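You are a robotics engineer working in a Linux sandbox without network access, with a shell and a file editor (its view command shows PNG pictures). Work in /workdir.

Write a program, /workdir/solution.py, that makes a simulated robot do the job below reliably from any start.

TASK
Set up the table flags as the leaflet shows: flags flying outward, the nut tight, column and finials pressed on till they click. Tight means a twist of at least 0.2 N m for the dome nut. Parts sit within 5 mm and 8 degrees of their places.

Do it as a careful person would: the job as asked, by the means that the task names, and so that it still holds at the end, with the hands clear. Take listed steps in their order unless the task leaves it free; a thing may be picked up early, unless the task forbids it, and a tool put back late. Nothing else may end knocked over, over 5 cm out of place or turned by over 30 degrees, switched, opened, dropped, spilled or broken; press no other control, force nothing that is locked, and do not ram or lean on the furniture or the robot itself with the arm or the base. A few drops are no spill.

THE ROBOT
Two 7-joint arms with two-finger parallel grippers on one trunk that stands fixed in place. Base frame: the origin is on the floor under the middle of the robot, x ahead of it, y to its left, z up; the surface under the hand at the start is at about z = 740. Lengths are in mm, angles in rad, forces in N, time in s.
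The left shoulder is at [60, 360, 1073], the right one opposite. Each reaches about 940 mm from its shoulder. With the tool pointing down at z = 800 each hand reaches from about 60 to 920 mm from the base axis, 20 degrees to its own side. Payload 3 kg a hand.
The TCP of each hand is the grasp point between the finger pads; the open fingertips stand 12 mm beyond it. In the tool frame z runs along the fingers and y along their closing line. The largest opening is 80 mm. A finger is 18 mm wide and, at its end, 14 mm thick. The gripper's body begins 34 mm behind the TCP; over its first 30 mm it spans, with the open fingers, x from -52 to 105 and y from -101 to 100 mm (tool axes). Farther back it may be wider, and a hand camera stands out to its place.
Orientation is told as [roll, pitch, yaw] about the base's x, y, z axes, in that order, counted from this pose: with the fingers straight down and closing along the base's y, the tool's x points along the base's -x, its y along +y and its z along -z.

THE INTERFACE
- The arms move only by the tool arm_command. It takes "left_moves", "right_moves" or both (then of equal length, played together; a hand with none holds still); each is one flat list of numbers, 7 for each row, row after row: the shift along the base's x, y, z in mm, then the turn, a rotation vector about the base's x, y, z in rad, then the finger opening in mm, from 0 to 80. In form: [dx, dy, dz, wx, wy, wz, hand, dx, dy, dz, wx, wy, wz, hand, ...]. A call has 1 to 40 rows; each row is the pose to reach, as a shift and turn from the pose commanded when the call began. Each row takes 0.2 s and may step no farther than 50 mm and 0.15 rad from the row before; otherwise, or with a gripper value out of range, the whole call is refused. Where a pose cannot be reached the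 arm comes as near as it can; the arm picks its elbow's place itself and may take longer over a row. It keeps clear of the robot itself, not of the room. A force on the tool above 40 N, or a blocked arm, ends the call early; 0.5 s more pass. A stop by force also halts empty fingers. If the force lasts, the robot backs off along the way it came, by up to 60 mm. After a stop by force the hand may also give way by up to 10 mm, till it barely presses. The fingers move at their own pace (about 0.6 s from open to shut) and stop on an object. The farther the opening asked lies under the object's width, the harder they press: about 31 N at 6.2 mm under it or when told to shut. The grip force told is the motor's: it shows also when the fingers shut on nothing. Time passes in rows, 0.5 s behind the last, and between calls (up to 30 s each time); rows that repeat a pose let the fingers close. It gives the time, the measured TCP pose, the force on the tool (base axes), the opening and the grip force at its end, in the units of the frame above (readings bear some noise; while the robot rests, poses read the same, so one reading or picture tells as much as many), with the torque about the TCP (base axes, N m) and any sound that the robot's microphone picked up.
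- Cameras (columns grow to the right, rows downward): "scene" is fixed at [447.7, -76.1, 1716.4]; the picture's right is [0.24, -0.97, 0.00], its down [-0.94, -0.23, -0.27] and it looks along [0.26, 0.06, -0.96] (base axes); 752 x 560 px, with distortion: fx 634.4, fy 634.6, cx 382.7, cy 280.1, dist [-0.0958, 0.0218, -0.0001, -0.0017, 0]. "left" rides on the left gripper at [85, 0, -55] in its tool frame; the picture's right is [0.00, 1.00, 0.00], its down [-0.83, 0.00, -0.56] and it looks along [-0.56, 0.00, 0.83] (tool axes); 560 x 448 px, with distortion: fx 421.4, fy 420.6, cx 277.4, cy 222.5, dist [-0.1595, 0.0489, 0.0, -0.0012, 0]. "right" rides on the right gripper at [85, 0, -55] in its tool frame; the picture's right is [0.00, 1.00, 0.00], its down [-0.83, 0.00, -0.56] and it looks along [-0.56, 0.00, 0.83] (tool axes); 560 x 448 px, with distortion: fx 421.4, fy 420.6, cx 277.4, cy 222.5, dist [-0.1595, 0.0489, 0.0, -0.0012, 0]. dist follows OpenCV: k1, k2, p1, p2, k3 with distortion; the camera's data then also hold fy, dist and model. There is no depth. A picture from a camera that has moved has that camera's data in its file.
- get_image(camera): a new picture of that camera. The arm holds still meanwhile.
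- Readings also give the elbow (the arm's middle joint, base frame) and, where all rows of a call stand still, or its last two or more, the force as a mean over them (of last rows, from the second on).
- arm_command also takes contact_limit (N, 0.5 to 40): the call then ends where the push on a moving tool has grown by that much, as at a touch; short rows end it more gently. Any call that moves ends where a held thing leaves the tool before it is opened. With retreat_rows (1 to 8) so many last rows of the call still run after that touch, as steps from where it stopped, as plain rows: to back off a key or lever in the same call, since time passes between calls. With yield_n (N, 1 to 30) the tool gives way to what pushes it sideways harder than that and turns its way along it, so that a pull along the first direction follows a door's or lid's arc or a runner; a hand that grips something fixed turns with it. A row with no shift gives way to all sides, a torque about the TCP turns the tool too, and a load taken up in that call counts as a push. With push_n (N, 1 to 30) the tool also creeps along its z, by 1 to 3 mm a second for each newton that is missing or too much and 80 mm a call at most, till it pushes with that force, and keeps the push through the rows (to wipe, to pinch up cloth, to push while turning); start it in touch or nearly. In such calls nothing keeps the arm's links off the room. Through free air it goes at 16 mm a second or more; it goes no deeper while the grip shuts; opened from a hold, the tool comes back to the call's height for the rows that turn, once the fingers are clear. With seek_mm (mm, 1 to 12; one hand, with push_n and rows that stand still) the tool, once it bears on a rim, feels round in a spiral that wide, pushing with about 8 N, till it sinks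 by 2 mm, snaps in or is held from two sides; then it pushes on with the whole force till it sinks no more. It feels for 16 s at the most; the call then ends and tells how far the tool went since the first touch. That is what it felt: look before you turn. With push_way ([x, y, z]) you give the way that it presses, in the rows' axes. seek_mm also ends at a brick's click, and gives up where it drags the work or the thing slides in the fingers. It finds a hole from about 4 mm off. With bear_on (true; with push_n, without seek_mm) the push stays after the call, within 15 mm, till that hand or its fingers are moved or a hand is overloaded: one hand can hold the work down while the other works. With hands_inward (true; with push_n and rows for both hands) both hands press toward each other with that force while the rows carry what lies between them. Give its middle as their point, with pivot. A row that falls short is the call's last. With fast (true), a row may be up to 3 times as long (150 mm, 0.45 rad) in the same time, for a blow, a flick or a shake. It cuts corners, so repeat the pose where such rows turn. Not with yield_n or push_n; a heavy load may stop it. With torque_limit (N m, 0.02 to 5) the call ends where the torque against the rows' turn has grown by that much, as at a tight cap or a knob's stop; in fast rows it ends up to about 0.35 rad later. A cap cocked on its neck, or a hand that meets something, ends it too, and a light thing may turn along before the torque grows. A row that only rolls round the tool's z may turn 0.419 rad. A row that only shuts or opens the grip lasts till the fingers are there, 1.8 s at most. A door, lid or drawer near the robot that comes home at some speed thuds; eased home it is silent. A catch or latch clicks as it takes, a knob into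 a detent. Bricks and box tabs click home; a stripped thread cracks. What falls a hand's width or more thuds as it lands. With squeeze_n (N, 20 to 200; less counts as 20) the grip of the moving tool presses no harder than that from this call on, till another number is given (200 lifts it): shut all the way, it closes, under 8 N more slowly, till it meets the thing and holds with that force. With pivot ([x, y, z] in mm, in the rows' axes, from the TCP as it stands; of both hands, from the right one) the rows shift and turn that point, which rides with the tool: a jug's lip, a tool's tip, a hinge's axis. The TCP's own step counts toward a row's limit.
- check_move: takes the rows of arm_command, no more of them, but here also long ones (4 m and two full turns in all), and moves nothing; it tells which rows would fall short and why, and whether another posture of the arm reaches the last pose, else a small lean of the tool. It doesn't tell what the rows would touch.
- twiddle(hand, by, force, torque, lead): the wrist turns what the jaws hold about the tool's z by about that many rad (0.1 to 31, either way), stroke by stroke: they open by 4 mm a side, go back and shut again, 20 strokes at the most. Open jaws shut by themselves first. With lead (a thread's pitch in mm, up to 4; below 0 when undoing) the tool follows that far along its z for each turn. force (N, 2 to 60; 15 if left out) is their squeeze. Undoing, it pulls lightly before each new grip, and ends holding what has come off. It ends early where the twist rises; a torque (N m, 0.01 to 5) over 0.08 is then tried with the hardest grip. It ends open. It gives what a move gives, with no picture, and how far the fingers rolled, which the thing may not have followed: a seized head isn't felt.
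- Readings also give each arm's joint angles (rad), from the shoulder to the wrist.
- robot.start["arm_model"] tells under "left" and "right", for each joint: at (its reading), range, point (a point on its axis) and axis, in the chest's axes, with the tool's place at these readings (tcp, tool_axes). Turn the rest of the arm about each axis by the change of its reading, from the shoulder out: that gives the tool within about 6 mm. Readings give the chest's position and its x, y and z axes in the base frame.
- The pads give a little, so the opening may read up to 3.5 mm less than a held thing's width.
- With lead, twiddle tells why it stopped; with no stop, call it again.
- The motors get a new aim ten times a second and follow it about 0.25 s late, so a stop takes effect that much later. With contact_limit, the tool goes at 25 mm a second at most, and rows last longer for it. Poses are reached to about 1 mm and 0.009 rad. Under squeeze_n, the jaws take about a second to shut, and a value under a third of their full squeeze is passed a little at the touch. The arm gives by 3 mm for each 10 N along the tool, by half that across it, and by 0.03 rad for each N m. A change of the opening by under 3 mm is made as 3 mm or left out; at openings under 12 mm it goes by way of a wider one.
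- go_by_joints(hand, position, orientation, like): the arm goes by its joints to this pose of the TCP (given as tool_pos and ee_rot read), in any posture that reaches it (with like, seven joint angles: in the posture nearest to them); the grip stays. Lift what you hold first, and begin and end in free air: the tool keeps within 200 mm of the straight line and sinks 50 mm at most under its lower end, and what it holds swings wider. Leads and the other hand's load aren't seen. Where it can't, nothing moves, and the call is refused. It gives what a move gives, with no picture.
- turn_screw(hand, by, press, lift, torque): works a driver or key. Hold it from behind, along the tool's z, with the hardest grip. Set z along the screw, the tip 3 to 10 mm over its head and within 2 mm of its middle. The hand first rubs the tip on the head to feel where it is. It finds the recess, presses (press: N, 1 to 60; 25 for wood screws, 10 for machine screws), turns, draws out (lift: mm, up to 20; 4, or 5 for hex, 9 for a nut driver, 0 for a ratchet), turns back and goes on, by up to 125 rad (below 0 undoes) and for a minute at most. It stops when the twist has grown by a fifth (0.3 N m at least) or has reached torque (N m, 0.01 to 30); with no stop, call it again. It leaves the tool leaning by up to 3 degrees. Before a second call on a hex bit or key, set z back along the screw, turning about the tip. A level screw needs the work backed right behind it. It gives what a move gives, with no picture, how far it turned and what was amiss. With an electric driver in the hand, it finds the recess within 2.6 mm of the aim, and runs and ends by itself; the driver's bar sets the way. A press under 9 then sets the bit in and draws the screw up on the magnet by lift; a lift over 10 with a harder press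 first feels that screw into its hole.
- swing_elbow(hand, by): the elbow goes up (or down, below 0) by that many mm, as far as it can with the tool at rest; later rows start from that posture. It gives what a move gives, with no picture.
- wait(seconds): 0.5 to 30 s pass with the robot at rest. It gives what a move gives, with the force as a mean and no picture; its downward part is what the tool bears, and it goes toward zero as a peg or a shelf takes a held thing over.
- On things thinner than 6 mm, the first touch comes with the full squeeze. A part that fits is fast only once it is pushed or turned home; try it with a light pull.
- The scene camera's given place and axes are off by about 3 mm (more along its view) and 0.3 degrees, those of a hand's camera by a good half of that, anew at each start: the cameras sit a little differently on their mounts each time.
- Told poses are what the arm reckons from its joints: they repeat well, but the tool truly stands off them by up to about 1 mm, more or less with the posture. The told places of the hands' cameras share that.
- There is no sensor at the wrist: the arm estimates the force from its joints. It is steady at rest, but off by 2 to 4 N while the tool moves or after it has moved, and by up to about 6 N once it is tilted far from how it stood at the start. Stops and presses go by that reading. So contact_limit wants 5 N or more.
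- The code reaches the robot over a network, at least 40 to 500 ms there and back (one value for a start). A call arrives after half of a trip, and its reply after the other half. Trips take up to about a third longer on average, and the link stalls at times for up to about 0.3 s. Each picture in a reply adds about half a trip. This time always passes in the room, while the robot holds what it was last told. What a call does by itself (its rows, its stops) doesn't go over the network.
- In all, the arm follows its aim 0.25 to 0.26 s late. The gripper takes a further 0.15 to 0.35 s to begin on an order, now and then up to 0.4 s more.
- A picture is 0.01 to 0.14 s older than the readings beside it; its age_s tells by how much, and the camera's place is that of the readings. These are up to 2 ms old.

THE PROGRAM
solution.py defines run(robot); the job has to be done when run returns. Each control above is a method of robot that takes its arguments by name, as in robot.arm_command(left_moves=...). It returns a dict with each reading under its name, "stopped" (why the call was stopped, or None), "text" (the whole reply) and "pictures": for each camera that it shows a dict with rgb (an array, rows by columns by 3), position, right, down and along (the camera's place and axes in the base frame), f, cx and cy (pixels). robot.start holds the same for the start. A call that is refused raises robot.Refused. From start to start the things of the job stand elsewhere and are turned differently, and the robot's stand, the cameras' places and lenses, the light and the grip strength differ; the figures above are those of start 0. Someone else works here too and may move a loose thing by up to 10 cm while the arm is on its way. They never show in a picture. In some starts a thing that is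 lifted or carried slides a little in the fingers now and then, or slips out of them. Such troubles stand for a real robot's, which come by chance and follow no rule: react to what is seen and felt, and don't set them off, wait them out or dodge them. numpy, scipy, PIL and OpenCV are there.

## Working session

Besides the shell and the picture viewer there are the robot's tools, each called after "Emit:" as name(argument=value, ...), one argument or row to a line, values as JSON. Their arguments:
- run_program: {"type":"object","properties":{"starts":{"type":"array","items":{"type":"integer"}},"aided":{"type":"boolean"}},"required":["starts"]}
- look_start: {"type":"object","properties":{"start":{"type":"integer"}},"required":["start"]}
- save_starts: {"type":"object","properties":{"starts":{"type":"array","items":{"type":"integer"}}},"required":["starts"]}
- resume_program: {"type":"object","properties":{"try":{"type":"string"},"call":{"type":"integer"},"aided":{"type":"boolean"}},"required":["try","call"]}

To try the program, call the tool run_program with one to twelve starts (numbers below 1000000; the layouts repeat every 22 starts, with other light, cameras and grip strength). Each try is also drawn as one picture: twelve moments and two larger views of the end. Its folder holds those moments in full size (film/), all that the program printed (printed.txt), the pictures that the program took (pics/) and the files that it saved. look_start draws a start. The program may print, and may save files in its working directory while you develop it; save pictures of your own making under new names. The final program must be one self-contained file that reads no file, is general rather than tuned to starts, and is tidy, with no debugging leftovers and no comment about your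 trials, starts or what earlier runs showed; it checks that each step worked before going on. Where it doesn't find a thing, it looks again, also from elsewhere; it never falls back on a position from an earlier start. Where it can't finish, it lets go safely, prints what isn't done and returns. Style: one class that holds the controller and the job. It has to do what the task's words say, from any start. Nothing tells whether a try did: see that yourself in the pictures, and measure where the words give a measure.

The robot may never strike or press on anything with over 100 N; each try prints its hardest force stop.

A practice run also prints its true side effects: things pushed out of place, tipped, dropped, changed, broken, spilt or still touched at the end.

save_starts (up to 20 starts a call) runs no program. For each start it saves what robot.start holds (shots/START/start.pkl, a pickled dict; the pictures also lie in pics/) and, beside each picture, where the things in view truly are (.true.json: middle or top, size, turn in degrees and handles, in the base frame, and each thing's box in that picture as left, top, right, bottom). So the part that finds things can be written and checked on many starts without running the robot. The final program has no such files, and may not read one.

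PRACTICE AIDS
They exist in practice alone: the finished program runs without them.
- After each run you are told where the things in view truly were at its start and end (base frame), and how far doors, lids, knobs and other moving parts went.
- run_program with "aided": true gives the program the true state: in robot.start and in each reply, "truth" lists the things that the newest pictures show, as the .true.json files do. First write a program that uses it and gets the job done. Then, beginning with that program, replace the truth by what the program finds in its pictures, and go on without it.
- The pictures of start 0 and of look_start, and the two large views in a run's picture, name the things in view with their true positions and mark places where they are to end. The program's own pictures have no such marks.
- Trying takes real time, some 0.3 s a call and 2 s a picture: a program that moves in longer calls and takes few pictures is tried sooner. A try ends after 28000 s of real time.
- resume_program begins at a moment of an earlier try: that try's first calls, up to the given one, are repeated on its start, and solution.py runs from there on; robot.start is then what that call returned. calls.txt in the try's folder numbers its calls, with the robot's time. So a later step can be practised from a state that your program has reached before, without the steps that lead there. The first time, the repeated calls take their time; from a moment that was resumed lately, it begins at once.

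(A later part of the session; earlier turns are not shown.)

```bash
cd /workdir && cat src/c_vision.py src/d_room.py
```

```text
    # ---------------------------------------------------------------- pictures

    def photograph(self, hand):
        """A view from the hand's camera, with the pose of the tool that it was taken from."""
        picture = self.robot.get_image(camera=hand)["pictures"][hand]
        told = shift(*picture["position"])
        told[:3, :3] = Rotation.from_matrix(np.c_[picture["right"], picture["down"], picture["along"]]).as_matrix()
        tool = told @ inv(MOUNT)
        self.offset[hand] = tool[:3, 3] - self.reading[hand + "_tool_pos"]
        self.set_tool(hand, tool)
        view = Record(hand=hand, tool=tool, pose=tool @ self.mount[hand], rgb=picture["rgb"].astype(np.float32),
                      focal=np.array([picture["f"], picture.get("fy", picture["f"])]),
                      centre=np.array([picture["cx"], picture["cy"]]), dist=picture.get("dist", np.zeros(5)),
                      width=self.reading[hand + "_width"])
        if hand in self.table_colour:
            self.develop(view)
        return view

    @staticmethod
    def project(view, points, camera=None):
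        camera = view.pose if camera is None else camera
        local = (points - camera[:3, 3]) @ camera[:3, :3]
        x, y = (np.clip(local[..., i] / np.maximum(local[..., 2], 1), -3, 3) for i in (0, 1))
        k1, k2, p1, p2, k3 = view.dist
        r = x * x + y * y
        gain = 1 + r * (k1 + r * (k2 + r * k3)) + 2 * (p1 * y + p2 * x)
        return np.stack([x * gain + p2 * r, y * gain + p1 * r], -1) * view.focal + view.centre

    @staticmethod
    def lookup(image, pixels):
        """The image's values at the nearest pixels."""
        height, width = image.shape[:2]
        pixels = (pixels + 0.5).astype(int)
        return image[pixels[..., 1].clip(0, height - 1), pixels[..., 0].clip(0, width - 1)]

    @staticmethod
    def profiles(image, pixels, normals, reach):
        """The image's slope across edges, every half pixel."""
        steps = np.arange(-reach - 1, reach + 1.1, 0.5)
        values = 0
        for aside in (-1.5, 0, 1.5):
            at = (pixels + aside * normals[:, ::-1] * [-1, 1])[:, None] + normals[:, None] * steps[:, None]
            values = values + cv2.remap(image, at.astype(np.float32), None, cv2.INTER_CUBIC,
                                        borderMode=cv2.BORDER_REPLICATE) / 3
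        return steps[1:-1], values[:, 2:] - values[:, :-2]

    def calibrate(self, hand, views):
        """Finds how the camera sits from the open pads in its pictures, and its colour cast from the table."""
        spans = np.repeat(PAD_EDGES[:, 1] - PAD_EDGES[:, 0], 12, 0)
        points = np.repeat(PAD_EDGES[:, 0], 12, 0) + spans * np.tile(np.linspace(0, 1, 12), 4)[:, None]
        points, spans = np.r_[points, points * [1, -1, 1]], np.r_[spans, spans * [-1, 1, -1]]
        grey = cv2.GaussianBlur(np.mean([np.sqrt(v.rgb.mean(2) + 10) for v in views], 0), (0, 0), 0.8)
        lens = views[0]
        ways = self.project(lens, points + 0.01 * spans, MOUNT) - self.project(lens, points, MOUNT)
        normals = unit(ways[:, ::-1] * [1, -1])
        shifts = grid(x=(6, 0.5), y=(6, 0.5), z=(6, 0.5))[:, :3]
        pixels = self.project(lens, points - shifts[:, None], MOUNT)
        contrast = self.lookup(grey, pixels + 2 * normals) - self.lookup(grey, pixels - 2 * normals)
        mount = shift(*shifts[np.tanh(contrast / 2).mean(1).argmax()]) @ MOUNT
        free = np.eye(6)[[0, 1, 2, 5]]
        for _ in range(5):
            pixels = self.project(lens, points, mount)
            steps, slopes = self.profiles(grey, pixels, normals, 3)
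            peaks = np.maximum(slopes - 0.6 * slopes.max(1, keepdims=True), 0) + 1e-9
            misses = (peaks * steps).sum(1) / peaks.sum(1)
            weights = slopes.max(1).clip(0, 0.6) / np.sqrt(0.3 + np.abs(misses))
            effect = np.stack([((self.project(lens, points, mount @ m) - pixels) * normals).sum(1) * 10
                               for m in motion(0.1 * free)], 1)
            mount = mount @ motion(np.linalg.lstsq(effect * weights[:, None], misses * weights, rcond=None)[0] @ free)
        self.mount[hand] = mount
        samples = []
        for view in views:
            view.pose = view.tool @ mount
            pixels = self.project(view, grid(x=(170, 8), y=(340, 8))[:, :3] + [690, 20, TABLE])
            samples.append(self.lookup(view.rgb, pixels)[self.lookup(self.open_area(view), pixels) > 0])
        self.table_colour[hand] = np.median(np.concatenate(samples), 0)
        for view in views:
            self.develop(view)

    def measure_table(self, views):
        """Finds the table's front edge and its right end, beyond which the floor shows."""
        def edge(line, across):
            return line[np.cumsum(self.colour_shares([("table", across[:, :3])], SAME, views, line) - 0.4).argmin()]
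        front = edge(grid(x=(130, 2))[:, :3] + [550, 80, TABLE], grid(y=(250, 10)))[0]
        self.corner = np.array([front, edge(grid(y=(250, 2))[:, :3] + [front + 30, -300, TABLE], grid(x=(20, 4)))[1]])

    def inland(self, points):
        """How far the points are from the table's edges, seen from above."""
        return (points[..., :2] - self.corner).min(-1)

    def table_places(self, step):
        places = grid(x=(340, step), y=(480, step))[:, :3] + [810, 0, TABLE]
        return places[self.inland(places) > -step]

    def open_area(self, view):
        """The mask of the picture without its rim and the fingers."""
        mask = np.zeros(view.rgb.shape[:2], np.uint8)
        mask[1:-1, 1:-1] = 1
        for low, high in self.finger_boxes(view.width):
            pixels = self.project(view, carry(view.tool, list(product(*zip(low, high)))))
            cv2.fillConvexPoly(mask, cv2.convexHull(np.round(pixels).astype(np.int32)), 0)
        return cv2.erode(mask, np.ones((5, 5), np.uint8))

    def develop(self, view):
        """Adds to a view its maps of colours and of edge directions."""
        rgb = view.rgb * (100 / self.table_colour[view.hand]).astype(np.float32)
        view.open = self.open_area(view)
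        red, green, blue = cv2.split(np.log(cv2.GaussianBlur(rgb, (0, 0), 1.2) + 4))
        warm, yellow, light = red - green, green - blue, green - np.log(104)
        tint = warm + yellow
        grey = (tint > -0.55) & (tint < -0.19)
        masks = {"grey": grey, "silver": grey & (light > -0.15), "blue": tint < -0.55,
                 "red": warm > 0.42, "gold": (yellow > 0.33) & (warm < 0.35), "pale": (tint > -0.4) & (tint < -0.07),
                 "beech": (tint > 0.1) & (warm < 0.3) & (yellow < 0.33), "table": (tint > -0.14) & (light > -0.6)}
        view.colours = {name: mask * view.open for name, mask in masks.items()}
        view.tones = cv2.GaussianBlur(np.sqrt(rgb + 10), (0, 0), 0.8) @ TONES
        dx, dy = (cv2.Sobel(view.tones, -1, *order, scale=0.125) for order in ((1, 0), (0, 1)))
        xx, xy, yy = (dx * dx).sum(2), (dx * dy).sum(2), (dy * dy).sum(2)
        view.edges = cv2.GaussianBlur(np.dstack([xx - yy, 2 * xy]) / (xx + yy + FAINT ** 2)[..., None], (0, 0), 0.8)
        view.edges = (view.edges[..., 0] + 1j * view.edges[..., 1]) * view.open

    # ----------------------------------------------------------- finding things

    def in_sight(self, view, points, things):
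        """Which points of these things no other known thing hides."""
        result = np.ones(len(points), bool)
        eye = view.pose[:3, 3]
        rays = unit(points - eye)
        for other in self.known(but=things):
            pose = view.tool @ other.grip if other is self.held[view.hand] else other.pose
            near = norm(np.cross(rays, carry(pose, other.middle) - eye), axis=1) < other.radius
            if near.any():
                back = inv(pose)
                result[near] &= ~self.hidden(other.solids, carry(back, points[near]), carry(back, eye))
        return result

    def edges_seen(self, thing, pose, view, gap):
        """The thing's visible edge points, about gap pixels apart, their pixels, normals there and weights."""
        eye = carry(inv(pose), view.pose[:3, 3])
        points, ways, weights = self.outline(thing.solids, eye, gap * norm(eye - thing.middle) / view.focal[0])
        ahead, points = carry(pose, points + 0.1 * ways), carry(pose, points)
        keep = self.in_sight(view, points, [thing])
        pixels = self.project(view, points[keep])
        normals = unit((self.project(view, ahead[keep]) - pixels)[:, ::-1] * [1, -1])
        return points[keep], pixels, normals, weights[keep]

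    def facing(self, thing, pose, views):
        """The views that have the thing in their picture."""
        points = carry(pose, thing.points[::7])
        return [view for view in views if self.lookup(view.open, self.project(view, points)).any()]

    def edge_scores(self, thing, pose, views, moves=SAME[None]):
        """How well the pictures show the thing's edges after each of the small moves, from 0 to 1."""
        total, count = np.zeros(len(moves)), 3
        for view in self.facing(thing, pose, views):
            points, _, normals, weights = self.edges_seen(thing, pose, view, np.clip(thing.radius / 12, 3, 12))
            pixels = self.project(view, carry(moves, points))
            total += (self.lookup(view.edges, pixels) @ (weights * (normals @ [1, -1j]) ** 2)).real
            count = count + self.lookup(view.open, pixels) @ weights
        return total / count

    def colour_shares(self, marks, pose, views, shifts=np.zeros((1, 3))):
        """Which share of the marks has its colour in the pictures after each of the shifts."""
        total, count = np.zeros(len(shifts)), 0.25 * sum(len(points) for _, points in marks)
        for (colour, points), view in product(marks, views):
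            pixels = self.project(view, carry(pose, points) + shifts[:, None])
            total += self.lookup(view.colours[colour], pixels).sum(1)
            count = count + self.lookup(view.open, pixels).sum(1)
        return total / count

    def judge(self, thing, pose, views):
        """How well edges and colours together show the thing at this pose, from 0 to 1."""
        hits, count = 1, 2
        for (colour, points), view in product(thing.marks, views):
            points = carry(pose, points)
            pixels = self.project(view, points[self.in_sight(view, points, [thing])])
            hits += self.lookup(view.colours[colour], pixels).sum()
            count += self.lookup(view.open, pixels).sum()
        return self.edge_scores(thing, pose, views)[0] * min(1, 0.3 + 1.4 * hits / count)

    def match(self, view, pixels, normals, width):
        """How far the picture's edges are from the pixels, within about that width, and how far to trust it."""
        steps, slopes = self.profiles(view.tones, pixels, normals, int(2.5 * width + 1))
        slopes = norm(slopes, axis=2)
        before, at, after = slopes[:, :-2], slopes[:, 1:-1], slopes[:, 2:]
        peak = (at >= before) & (at > after)
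        misses = steps[1:-1] + 0.25 * peak * (before - after) / np.minimum(before - 2 * at + after, -1e-6)
        trust = peak * at ** 2 / (at ** 2 + FAINT ** 2) * np.exp(-0.5 * (misses / width) ** 2)
        return (trust * misses).sum(1) / (trust.sum(1) + 1e-9), trust.max(1)

    def fit(self, things, views, frame, freedom, widths=(3, 2, 1.5, 1, 1, 1)):
        """The move that lays the things, given with their poses, on the edges in the pictures.

        The freedom tells how far they may be off along and about the axes of the frame.
        """
        six = np.zeros(6)
        pairs = [(thing, pose, view) for thing, pose in things for view in self.facing(thing, pose, views)]
        for width in widths:
            move = frame @ motion(six) @ inv(frame)
            nudges = frame @ motion(six + 0.02 * np.eye(6)) @ inv(frame) @ inv(move)
            stiffness = np.diag(1 / np.square(freedom))
            pull = -stiffness @ six
            for thing, pose, view in pairs:
                seen = self.edges_seen(thing, move @ pose, view, 3)
                points, pixels, normals, weights = (a[self.lookup(view.open, seen[1]) > 0] for a in seen)
                if not len(points):
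                    continue
                misses, trust = self.match(view, pixels, normals, width)
                weights = weights * trust
                effect = ((self.project(view, carry(nudges, points)) - pixels) * normals).sum(2) / 0.02
                stiffness += effect * weights @ effect.T
                pull += effect @ (weights * misses)
            six += np.linalg.solve(stiffness, pull)
        return frame @ motion(six) @ inv(frame)

    def best_nearby(self, thing, pose, views, frame, sixes):
        """The best edge score and pose among small motions along and about the axes of the frame."""
        moves = frame @ motion(sixes) @ inv(frame)
        scores = self.edge_scores(thing, pose, views, moves) - 0.005 * norm(sixes, axis=1)
        return scores.max(), moves[scores.argmax()] @ pose

    def likely_poses(self, thing, views, rest, places, yaws):
        """Rows of score, x, y, z and yaw where the thing, resting so, has its colour and its surroundings don't."""
        colour, marks = thing.marks[0]
        extent = carry(rest, thing.points)
        low, high = extent.min(0) - [8, 8, 0], extent.max(0) + [8, 8, 0]
        level = max(carry(rest, marks)[:, 2].min() - 5, low[2]) if thing.radius < 50 else low[2]
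        ring = [(*(low + (high - low) * [i / 3, j / 3, 0])[:2], level)
                for i, j in product(range(4), repeat=2) if i * j % 3 == 0]
        places = places[self.colour_shares([(colour, [marks.mean(0)])], rest, views, places) > 0.4]
        for other in self.known(but=[thing]):
            places = places[self.gaps_to(other, places + (low[2] + 5) * UP) > 2]
        rows = []
        for yaw in yaws:
            scores = (self.colour_shares(thing.marks, turn(z=yaw) @ rest, views, places)
                      - 0.7 * self.colour_shares([(colour, ring)], turn(z=yaw), views, places))
            rows.append(np.c_[scores, places, np.full(len(places), yaw)])
        rows = np.concatenate(rows)
        return rows[rows[:, 0] > rows[:, 0].max(initial=0) - 0.25]

    def search(self, thing, views, rests=(SAME,), around=SAME, reach=np.inf, swing=180):
        """The best score and pose of a thing that rests on the table in one of the given ways."""
        step = np.clip(thing.radius / 12, 3, 8)
        places = self.table_places(step)
        places = places[(norm((places - around[:3, 3])[:, :2], axis=1) < reach) & (places[:, 0] < 950 + thing.radius)]
        found = []
        for rest in rests:
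            rest = shift(*-carry(rest, thing.marks[0][1].mean(0))[:2]) @ rest
            notch = np.degrees(step / norm(carry(rest, thing.points)[:, :2], axis=1).max())
            half = min(swing, thing.period / 2 if abs(rest[2, 2]) > 0.99 else 180)
            rows = self.likely_poses(thing, views, rest, places, heading(around[:, 0]) + np.arange(-half, half, notch))
            fine = min(0.4 * step, 1.8)
            near = grid(x=(1.6 * step, fine), y=(1.6 * step, fine), rz=(min(half, 1.2 * notch), notch * fine / step))
            for _ in range(12 if thing.radius > 50 else 60):
                if not len(rows):
                    break
                _, *place, yaw = rows[rows[:, 0].argmax()]
                found.append(self.best_nearby(thing, shift(*place) @ turn(z=yaw) @ rest, views, shift(*place), near))
                rows = rows[(norm(rows[:, 1:4] - place, axis=1) > 2.1 * step)
                            | (np.abs(wrap(rows[:, 4] - yaw)) > 1.5 * notch)]
        poses = [self.fit([(thing, pose)], views, shift(*pose[:3, 3]), ON_TABLE) @ pose
                 for _, pose in sorted(found, key=first, reverse=True)[:3]]
        return max(((self.judge(thing, pose, views), pose) for pose in poses), key=first, default=(0, None))

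    # ------------------------------------------------------------ room and reach

    def known(self, but=()):
        return [t for t in self.things.values() if t.pose is not None and all(t is not other for other in but)]

    def obstacles(self, but=()):
        """Points on all known things, and on a fence before whatever stands to the left of the kit."""
        clouds = [carry(t.pose, t.points) for t in self.known(but)]
        edge = max([450] + [carry(t.pose, t.points)[:, 1].max() + 30 for t in self.known() if t.kind == "holder"])
        fence = np.r_[grid(x=(200, 20), z=(90, 15))[:, :3] + [820, edge, TABLE + 90],
                      grid(x=(200, 20), y=(80, 20))[:, :3] + [820, edge + 80, TABLE + 180]]
        return np.asfortranarray(np.concatenate([fence, *clouds]))

    @staticmethod
    def finger_boxes(width):
        half = width / 2
        boxes = np.array([[[-9.5, half, -7], [9.5, half + 14, 12]], [[-12, half, -34], [12, half + 27, -7]]])
        return np.r_[boxes, np.sort(boxes * [1, -1, 1], axis=1)]

    @staticmethod
    def box_gaps(points, boxes):
        """How far each point is from the nearest of the boxes; below 0 inside."""
        out = np.array([np.maximum(boxes[:, :1, i] - points[:, i], points[:, i] - boxes[:, 1:, i]) for i in range(3)])
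        return (np.sqrt(np.square(np.maximum(out, 0)).sum(0)) + np.minimum(out.max(0), 0)).min(0)

    def gaps_to(self, thing, points):
        return self.box_gaps(carry(inv(thing.pose), points), thing.boxes)

    def least_gap(self, boxes, pose, points, most=30):
        """How near the points come to the boxes at this pose, or most if they stay farther off."""
        local = pose[:3, :3].T @ (points.T - pose[:3, 3:])
        near = ((local > boxes[:, 0].min(0)[:, None] - most) & (local < boxes[:, 1].max(0)[:, None] + most)).all(0)
        return self.box_gaps(local[:, near].T, boxes).min(initial=most)

    @staticmethod
    def attitude(hand, tool):
        """The tool's lean from straight down as a rotation vector, its yaw as the wrist counts it, and its bearing."""
        axis = np.array([tool[1, 2], -tool[0, 2], 0])
        lean = unit(axis) * np.degrees(np.arctan2(norm(axis), -tool[2, 2]))
        bearing = heading(tool[:3, 3] - SHOULDER[hand])
        middle = bearing - 45 * SIDE[hand]
        return lean, middle + wrap(heading(-(turn(*-lean) @ tool)[:, 0]) - middle), bearing

    def way(self, hand, start, goal):
        """The way between two poses as a function of its shares, with its length and its angle."""
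        (lean, yaw, _), (end_lean, end_yaw, _) = self.attitude(hand, start), self.attitude(hand, goal)
        span = np.r_[goal[:3, 3] - start[:3, 3], end_lean - lean]

        def at(share):
            return motion(np.r_[start[:3, 3], lean] + share * span) @ turn(z=yaw + share * (end_yaw - yaw)) @ DOWN
        return at, norm(span[:3]), norm(span[3:]) + abs(end_yaw - yaw)

    @staticmethod
    def posture(hand, tool):
        """Where wrist and elbow are for a pose of the tool, with the elbow up, and how the wrist is bent."""
        flange = carry(tool, [0, 0, -WRIST_BACK]) - SHOULDER[hand]
        out = unit(flange * [1, 1, 0])
        across = np.array([-out[1], out[0], 0])
        tilt = np.arctan2(tool[:3, 2] @ out, -tool[2, 2])
        wrist = flange - WRIST_ASIDE * (np.cos(tilt) * out + np.sin(tilt) * UP)
        stretch = norm(wrist)
        cosine = (UPPER_ARM ** 2 + stretch ** 2 - FOREARM ** 2) / (2 * UPPER_ARM * stretch)
        rise = np.arcsin(wrist[2] / stretch) + np.arccos(np.clip(cosine, -1, 1))
        elbow = UPPER_ARM * (np.cos(rise) * out + np.sin(rise) * UP)
        bend = np.degrees(np.arctan2((wrist - elbow) @ out, (elbow - wrist)[2]) - tilt) - 12
        return Record(wrist=wrist + SHOULDER[hand], elbow=elbow + SHOULDER[hand], inward=-SIDE[hand] * across,
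                      stretch=stretch, bend=bend, sideways=abs(np.degrees(np.arcsin(tool[:3, 2] @ across))))

    def strain(self, hand, tool, slack=0):
        """How awkward a pose is for the arm; infinite if it is out of reach."""
        arm = self.posture(hand, tool)
        if not (230 < arm.stretch < 717.5 + slack / 2 and arm.bend > -15 - slack
                and arm.sideways < min(10 + max(arm.bend, 0) / 2, 40) + slack):
            return np.inf
        _, yaw, bearing = self.attitude(hand, tool)
        if abs(yaw - bearing + 45 * SIDE[hand]) > 148 + slack:
            return np.inf
        return max(0, (arm.stretch - 650) / 12, (arm.stretch - 690) / 2.5) + abs(yaw - bearing) / 90 + arm.sideways / 15

    def clearance(self, hand, tool, width, points, load=None):
        """How near the arm comes to the points or the table; the load is a held thing's boxes and grip."""
        body = np.sort(HAND_BOXES * [1, SIDE[hand], 1], axis=1)
        gaps = [self.least_gap(np.r_[body, self.finger_boxes(width)], tool, points),
                (body * tool[2, :3]).min(1).sum(1).min() + tool[2, 3] - TABLE]
        if load:
            gaps.append(self.least_gap(load[0], tool @ load[1], points))
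        arm = self.posture(hand, tool)
        forearm = arm.wrist + np.linspace(0, 0.5, 5)[:, None] * (arm.elbow - arm.wrist)
        balls = np.r_[carry(tool, WRIST_BALLS), forearm, forearm + 75 * arm.inward]
        radii = np.repeat([51, 62, 60], 5)
        near = ((points > balls.min(0) - 90) & (points < balls.max(0) + 90)).all(1)
        return min(*gaps, (cdist(points[near], balls) - radii).min(initial=30))

    def is_free(self, hand, start, goal, spare_at):
        """Whether the way between two poses is within reach and has room to spare."""
        at, length, angle = self.way(hand, start, goal)
        share = 1.0
        while share > 0:
            tool = at(share)
            spare = spare_at(tool) if self.strain(hand, tool, slack=10) < np.inf else -1
            if spare < 0:
                return False
            share -= (spare + 6) / (length + 2.2 * angle + 1)
        return True

    def detours(self, hand, trees, ceiling):
        """Poses to try on the way: first those above both ends, then ones near any pose reached so far."""
        ends = [tree[0][0] for tree in trees]
        for rise, end in product((0, 16, 60, 120, 200, 280, 360), ends):
            yield shift(z=min(rise, ceiling - end[2, 3])) @ end
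        random = np.random.default_rng(0)
        for _ in range(1500 if ceiling > LOW else 150):
            tree = min(trees, key=len)
            pose = tree[-1 - int(len(tree) * random.random() ** 2)][-1]
            size = random.choice([8, 25, 70])
            lean, yaw, _ = self.attitude(hand, pose)
            place = pose[:3, 3] + size * (random.normal(size=3) + 0.6 * (UP + unit(SHOULDER[hand] - pose[:3, 3])))
            if ceiling > LOW:
                lean = lean * (1 - size / 150) + size / 10 * random.normal(size=3) * [1, 1, 0]
            place[2] = np.clip(place[2], min(end[2, 3] for end in ends), ceiling)
            yield motion([*place, *lean]) @ turn(z=yaw + size / 3 * random.normal()) @ DOWN

    def route(self, hand, start, goal, width, points, load=None, ceiling=1200):
        """The poses of a free way to the goal, or None. Away from its ends it keeps above the small parts."""
        corners = np.array([[0, 0, 12.0]])
        if load:
            corners = carry(load[1], [corner for box in load[0] for corner in product(*box.T)])

        def measure(tool):
            return np.array([self.clearance(hand, tool, width, points, load), carry(tool, corners)[:, 2].min() - TABLE])

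        def spare_at(tool):
            wanted = [most] + [had - [1.5, 4] + [0.08 * norm((tool - end)[:3, 3]), 0.5 * norm((tool - end)[:2, 3])]
                               for end, had in ends]
            return (measure(tool) - np.min(wanted, 0)).min()

        def apart(pose, path):
            return norm((pose - path[-1]) * [90, 90, 90, 1])

        most, least = ((14, 75), BRUSH - 2) if ceiling > LOW else ((7, 4), 6)
        ends = [(end, measure(end)) for end in (start, goal)]
        if ends[1][1][0] < least:
            return None
        if norm((goal - start)[:2, 3]) < 80:
            most = most[0], min(had[1] for _, had in ends) - 4
        trees = [[start]], [[goal]]
        for pose in self.detours(hand, trees, ceiling):
            joined = []
            for tree in trees:
                path = min(tree, key=partial(apart, pose))
                if self.is_free(hand, path[-1], pose, spare_at):
                    tree.append(path + [pose])
                    joined.append(tree[-1])
            if len(joined) == 2:
                ahead, path = joined[0][1:] + joined[1][-2::-1], [start]
                while ahead:
                    skip = next(i for i in reversed(range(len(ahead)))
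                                if i == 0 or self.is_free(hand, path[-1], ahead[i], spare_at))
                    path.append(ahead[skip])
                    ahead = ahead[skip + 1:]
                return path[1:]
        return None

    # --------------------------------------------------------------- choosing grips

    @staticmethod
    def spins(thing):
        """The turns that leave the gripped part of a thing as it is."""
        if thing.kind == "base":
            return [SAME]
        return [turn(z=yaw) for yaw in np.arange(0, 360, 360 if thing.kind == "sign" else max(thing.period, 15))]

    def grasps(self, thing, rough=False):
        """The ways to hold a thing, each as a cost and the tool's pose in the thing's frame.

        Rough ones do for moving a thing about the table, but not for fitting it.
        """
        yaws = {"base": (0, 90, 180, 270), "flag": (-18, 18, 162, 198), "sign": (0, 180)}.get(thing.kind, (0,))
        spots = [(0, shift(*HANDLING[thing.kind].spot) @ turn(z=yaw), 0) for yaw in yaws]
        if thing.kind == "yoke":
            spots += [(1, shift(x) @ spots[0][1], 0) for x in (-16, 8)]
        if rough:
            spots += [(4, spot @ turn(z=yaw), 7) for spot, yaws in TIP_SPOTS[thing.kind] for yaw in yaws]
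        floor = 18 if thing.kind == "base" else 0
        result = []
        for (cost, spot, corner), tilt in product(spots, np.arange(-50, 51, 2.5 if rough else 10)):
            grasp = spot @ turn(y=tilt) @ shift(corner * np.sin(np.radians(tilt)), 0, 5.5) @ DOWN
            lowest = carry(grasp, [[9.5, 0, 12], [-9.5, 0, 12]])[:, 2].min()
            grasp = shift(z=max(0, floor + 1.5 - lowest)) @ grasp
            if self.least_gap(HAND_BOXES, grasp, thing.points) > 2:
                result.append((cost + abs(tilt) / 4, grasp))
        return sorted(result, key=first)

    def easiest(self, hand, thing, poses, grasp, points, lift, bound):
        """The cost and the pose that suit the arm best, if it holds the thing so there and lift mm above."""
        best = bound, None
        opening = HANDLING[thing.kind].opening
        for pose in poses:
            tool, raised = pose @ grasp, pose @ shift(z=lift) @ grasp
            strain = squeeze = 0
            for at in (tool, raised, tool @ shift(z=-25), (tool + raised) / 2):
                strain = max(strain, self.strain(hand, at, slack=0 if at is tool else 4))
                if strain + squeeze < best[0]:
                    gap = self.clearance(hand, at, opening, points)
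                    squeeze = max(squeeze, np.interp(gap, (BRUSH, 4, 16), (24, 6, 0), left=np.inf))
                if strain + squeeze >= best[0]:
                    break
            else:
                best = strain + squeeze, pose
        return best

    def drawn_back(self, hand, tool, thing):
        """The pose behind that of the tool at a thing, as far back as there is room."""
        points, opening = self.obstacles([thing]), HANDLING[thing.kind].opening
        return max((tool @ shift(z=-back) for back in (45, 35, 25)),
                   key=lambda pose: min(10, self.clearance(hand, pose, opening, points)))

    def plan(self, thing, targets, hands=HANDS, lift=20, grasps=None, ignore=()):
        """The best hand and grip to take a thing from where it is to one of the targets, or None."""
        best = Record(cost=np.inf)
        here, there = self.obstacles([thing]), self.obstacles([thing, *ignore])
        sources = [thing.pose @ spin for spin in self.spins(thing)]
        targets = [target @ spin for target in targets for spin in self.spins(thing)]
        for (cost, grasp), hand in product(grasps or self.grasps(thing), hands):
            taking, source = self.easiest(hand, thing, sources, grasp, here, self.lift_out(thing), best.cost - cost)
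            if source is None:
                continue
            putting, target = self.easiest(hand, thing, targets, grasp, there, lift, best.cost - cost - taking)
            if target is not None:
                best = Record(cost=cost + taking + putting, hand=hand, grasp=grasp, source=source, target=target)
        return best if best.cost < np.inf else None

    @staticmethod
    def lift_out(thing):
        """How far a thing has to be raised to be free of what it stands in."""
        return {"pole": 36, "flag": 46, "sign": 22, "base": 9}.get(thing.kind, 12)
```

```bash
cd /workdir && cat src/e_move.py src/f_look.py
```

```text
    # ------------------------------------------------------------------- moving

    def set_tool(self, hand, tool):
        self.tool[hand] = tool
        if self.held[hand]:
            self.held[hand].pose = tool @ self.held[hand].grip

    def note(self, reply):
        """Takes in the readings of a reply."""
        self.reading = reply
        self.heard += "".join(line for line in reply["text"].splitlines() if line.startswith("heard"))
        for hand in HANDS:
            tool = shift(*reply[hand + "_tool_pos"] + self.offset[hand])
            tool[:3, :3] = Rotation.from_euler("xyz", reply[hand + "_ee_rot"]).as_matrix()
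            self.set_tool(hand, tool @ DOWN)

    def send(self, hand, poses, **options):
        """Moves the tool through the poses, a row each, and tells whether something stopped it."""
        start = self.tool[hand]
        rows = [[*(pose - start)[:3, 3], *np.radians(rotation_vector(pose @ inv(start))), self.opening[hand]]
                for pose in poses]
        self.note(self.robot.arm_command(**{hand + "_moves": np.ravel(rows).tolist()}, **options))
        thing = self.held[hand]
        if thing and (self.reading[hand + "_width"] < 2.5 or "left the tool" in str(self.reading["stopped"])):
            self.held[hand] = thing.grip = None
            raise Mishap(f"the {thing.name} slipped out of the fingers")
        return bool(self.reading["stopped"])

    def glide(self, hand, goal, pace=1.0):
        """Moves straight to a pose, easing in and out."""
        at, length, angle = self.way(hand, self.tool[hand], goal)
        rows = max(length / 28, angle / 4.8, np.sqrt(length) / 2) / pace
        legs = int(rows // 38) + 1
        eased = 0.5 - 0.5 * np.cos(np.linspace(0, np.pi, int(rows / legs) + 3)[1:])
        for leg in range(legs):
            drift = self.tool[hand] @ inv(at(leg / legs))
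            if self.send(hand, [drift @ at((leg + share) / legs) for share in eased]):
                raise Mishap(f"the {hand} arm was stopped on its way")
        if norm((self.tool[hand] - goal)[:3, 3]) > 12:
            raise Mishap(f"the {hand} arm fell short")

    def feel(self, hand, goal, limit=7, step=2.0):
        """Moves slowly to a pose nearby, and tells whether it touched something on the way."""
        at, length, angle = self.way(hand, self.tool[hand], goal)
        rows = int(min(max(length / step, angle / 3), 39)) + 1
        return self.send(hand, [at((i + 1) / rows) for i in range(rows)], contact_limit=limit)

    def set_fingers(self, hand, opening):
        if opening != self.opening[hand]:
            self.opening[hand] = opening
            self.send(hand, [self.tool[hand]] * 2)

    def travel(self, hand, goal, ceiling=1200, opening=None):
        """Takes the hand to a pose round all known things, after parking the other hand."""
        other = HANDS[hand == "left"]
        if goal is not PARK[hand] and norm((self.tool[other] - PARK[other])[:3, 3]) > 20:
            self.travel(other, PARK[other])
        thing = self.held[hand]
        if opening is not None:
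            self.set_fingers(hand, opening)
        path = self.route(hand, self.tool[hand], goal, self.reading[hand + "_width"], self.obstacles([thing]),
                          thing and (thing.boxes, thing.grip), ceiling)
        if path is None:
            raise Mishap(f"the {hand} arm has no free way")
        for pose in path:
            self.glide(hand, pose, 0.7 if thing else 1)

    def push(self, hand, axis):
        """With what force the tool presses against the axis."""
        return np.dot(self.reading[hand + "_force"], axis)

    # ------------------------------------------------------------------ keeping track

    def riders(self, thing):
        """The thing and all that stands on it."""
        return [thing] + [rider for t in self.known() if t.on is thing for rider in self.riders(t)]

    def move_to(self, thing, pose):
        """Notes a new pose of a thing, and so of all that stands on it."""
        if thing.pose is not None:
            for rider in self.riders(thing)[1:]:
                rider.pose = pose @ inv(thing.pose) @ rider.pose
        thing.pose = pose

    def seat(self, thing):
        """The part that a thing is put on, and its pose there."""
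        hand, base = thing.name.split()[0], self.things["base"]
        if thing.kind == "pole":
            yoke = self.things["yoke"]
            flip = 180 * (yoke.pose[:3, 0] @ base.pose[:3, 0] * SIDE[hand] > 0)
            return yoke, yoke.pose @ turn(z=flip) @ POLE_SEAT
        if thing.kind in ("flag", "finial"):
            pole = self.things[hand + " pole"]
            outward = heading(-SIDE[hand] * base.pose[:3, 0] @ pole.pose[:3, :3])
            return pole, pole.pose @ turn(z=outward) @ shift(z=COLLAR_TOP if thing.kind == "flag" else POLE_SHOULDER)
        return base, base.pose @ BASE_SEATS[thing.kind]

    def storage(self, thing):
        """The holder that a pole, a flag or the sign comes in, and its pose there."""
        hand = "left" if thing.kind == "sign" else thing.name.split()[0]
        holder = self.things[hand + " holder"]
        return holder, holder.pose @ {"pole": HOLDER_SOCKET[hand], "flag": HOLDER_PIN[hand], "sign": HOLDER_SLOT}[thing.kind]

    def settle(self, thing, views, pose):
        """The score and the corrected pose of a thing that should be about there."""
        if thing.kind == "pole" and pose[2, 2] > 0.9:
            frame, near, freedom = pose @ shift(z=15), grid(rx=(4, 0.2), ry=(4, 0.2)), (0.7, 0.7, 0.001, 3, 3, 0.001)
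        elif thing.kind == "flag" and pose[2, 2] > 0.9:
            frame, near, freedom = pose, grid(x=(4, 1), y=(4, 1), rz=(20, 1)), ON_TABLE
        else:
            frame, freedom = shift(*carry(pose, thing.middle)), ON_TABLE
            swing = 0 if thing.period == 1 and pose[2, 2] > 0.9 else min(8, 200 / thing.radius)
            near = grid(x=(5, 0.7), y=(5, 0.7), rz=(swing, swing / 4 or 1))
        start = self.best_nearby(thing, pose, views, frame, near)[1] @ inv(pose)
        parts = [(thing, start @ pose)] + [(t, start @ pose @ inv(thing.pose) @ t.pose) for t in self.known()
                                           if t.on is thing and t.kind in ("column", "yoke")]
        pose = self.fit(parts, views, start @ frame, freedom) @ start @ pose
        return self.judge(thing, pose, views), pose

    def accept(self, thing, score, pose):
        """Notes the pose of a thing if its score is good enough, and tells whether it is."""
        thing.score = score
        if score > thing.enough:
            self.move_to(thing, pose)
        return score > thing.enough

    def refresh(self, thing, views):
        """Corrects the pose of a thing, and tells whether the views show it."""
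        return self.accept(thing, *self.settle(thing, views, thing.pose))

    def refit_grip(self, hand, thing, views):
        """Measures how the held thing sits in the fingers, and tells whether it has slid."""
        tool = self.tool[hand]
        views = [Record(**{**vars(view), "pose": tool @ self.mount[hand]}) for view in views]
        firm = tool @ thing.taken
        firm = self.fit([(thing, firm)], views, tool, (0.3, 0.2, 0.3, 0.5, 0.5, 0.3)) @ firm
        slid = self.best_nearby(thing, firm, views, tool, grid(x=(8, 0.8), z=(10, 1), ry=(12, 3)))[1]
        slid = self.fit([(thing, slid)], views, tool, (4, 0.2, 4, 0.5, 5, 0.3)) @ slid
        thing.score, other = (self.edge_scores(thing, pose, views)[0] for pose in (firm, slid))
        has_slid = other > thing.score + 0.08
        thing.grip = inv(tool) @ (slid if has_slid else firm)
        if has_slid:
            thing.taken = thing.grip
        self.set_tool(hand, tool)
        return has_slid

    def sweep(self):
        """Views of the whole table from both hands."""
        views = []
        for hand in HANDS:
            taken = []
            for x, y, lean, yaw in SURVEY:
                self.travel(hand, shift(x, y * SIDE[hand], 1090) @ turn(y=lean) @ turn(z=yaw) @ DOWN)
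                if not self.held[hand]:
                    self.set_fingers(hand, 80)
                taken.append(self.photograph(hand))
            if hand not in self.table_colour:
                self.calibrate(hand, taken)
            views += taken
        return views

    def locate(self, thing, views):
        """Finds a thing anywhere in the views, and tells whether it did."""
        hand = thing.name.split()[0]
        guesses, found = [] if thing.pose is None else [thing.pose], []
        if thing.kind in ("pole", "sign"):
            thing.on, pose = self.storage(thing)
            guesses.append(pose)
        elif thing.kind == "leaflet":
            found.append(self.search(thing, views, around=shift(1200) @ turn(z=-90), reach=500, swing=35))
        elif thing.kind == "flag":
            found.append(self.search(thing, views, [shift(z=12)]))
        elif thing.kind != "holder":
            found.append(self.search(thing, views))
        elif self.things[hand + " flag"].taken is None:
            pin = self.things[hand + " flag"].pose
            guesses.append(self.best_nearby(thing, pin @ inv(HOLDER_PIN[hand]), views, pin, grid(rz=(30, 1)))[1])
        else:
            found.append(self.search(thing, views, around=thing.pose, reach=130, swing=30))
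        return self.accept(thing, *max(found + [self.settle(thing, views, pose) for pose in guesses], key=first))

    def survey(self):
        """Looks over the table and finds everything that is not yet part of the stand."""
        views = self.sweep()
        if self.corner is None:
            self.measure_table(views)
        for kind in ("leaflet", "base", "flag", "holder", "pole", "sign", "yoke", "finial", "nut", "column"):
            for thing in self.things.values():
                if thing.kind == kind and not thing.fitted and thing.grip is None and not self.locate(thing, views):
                    raise Mishap(f"the {thing.name} is not to be seen")
```

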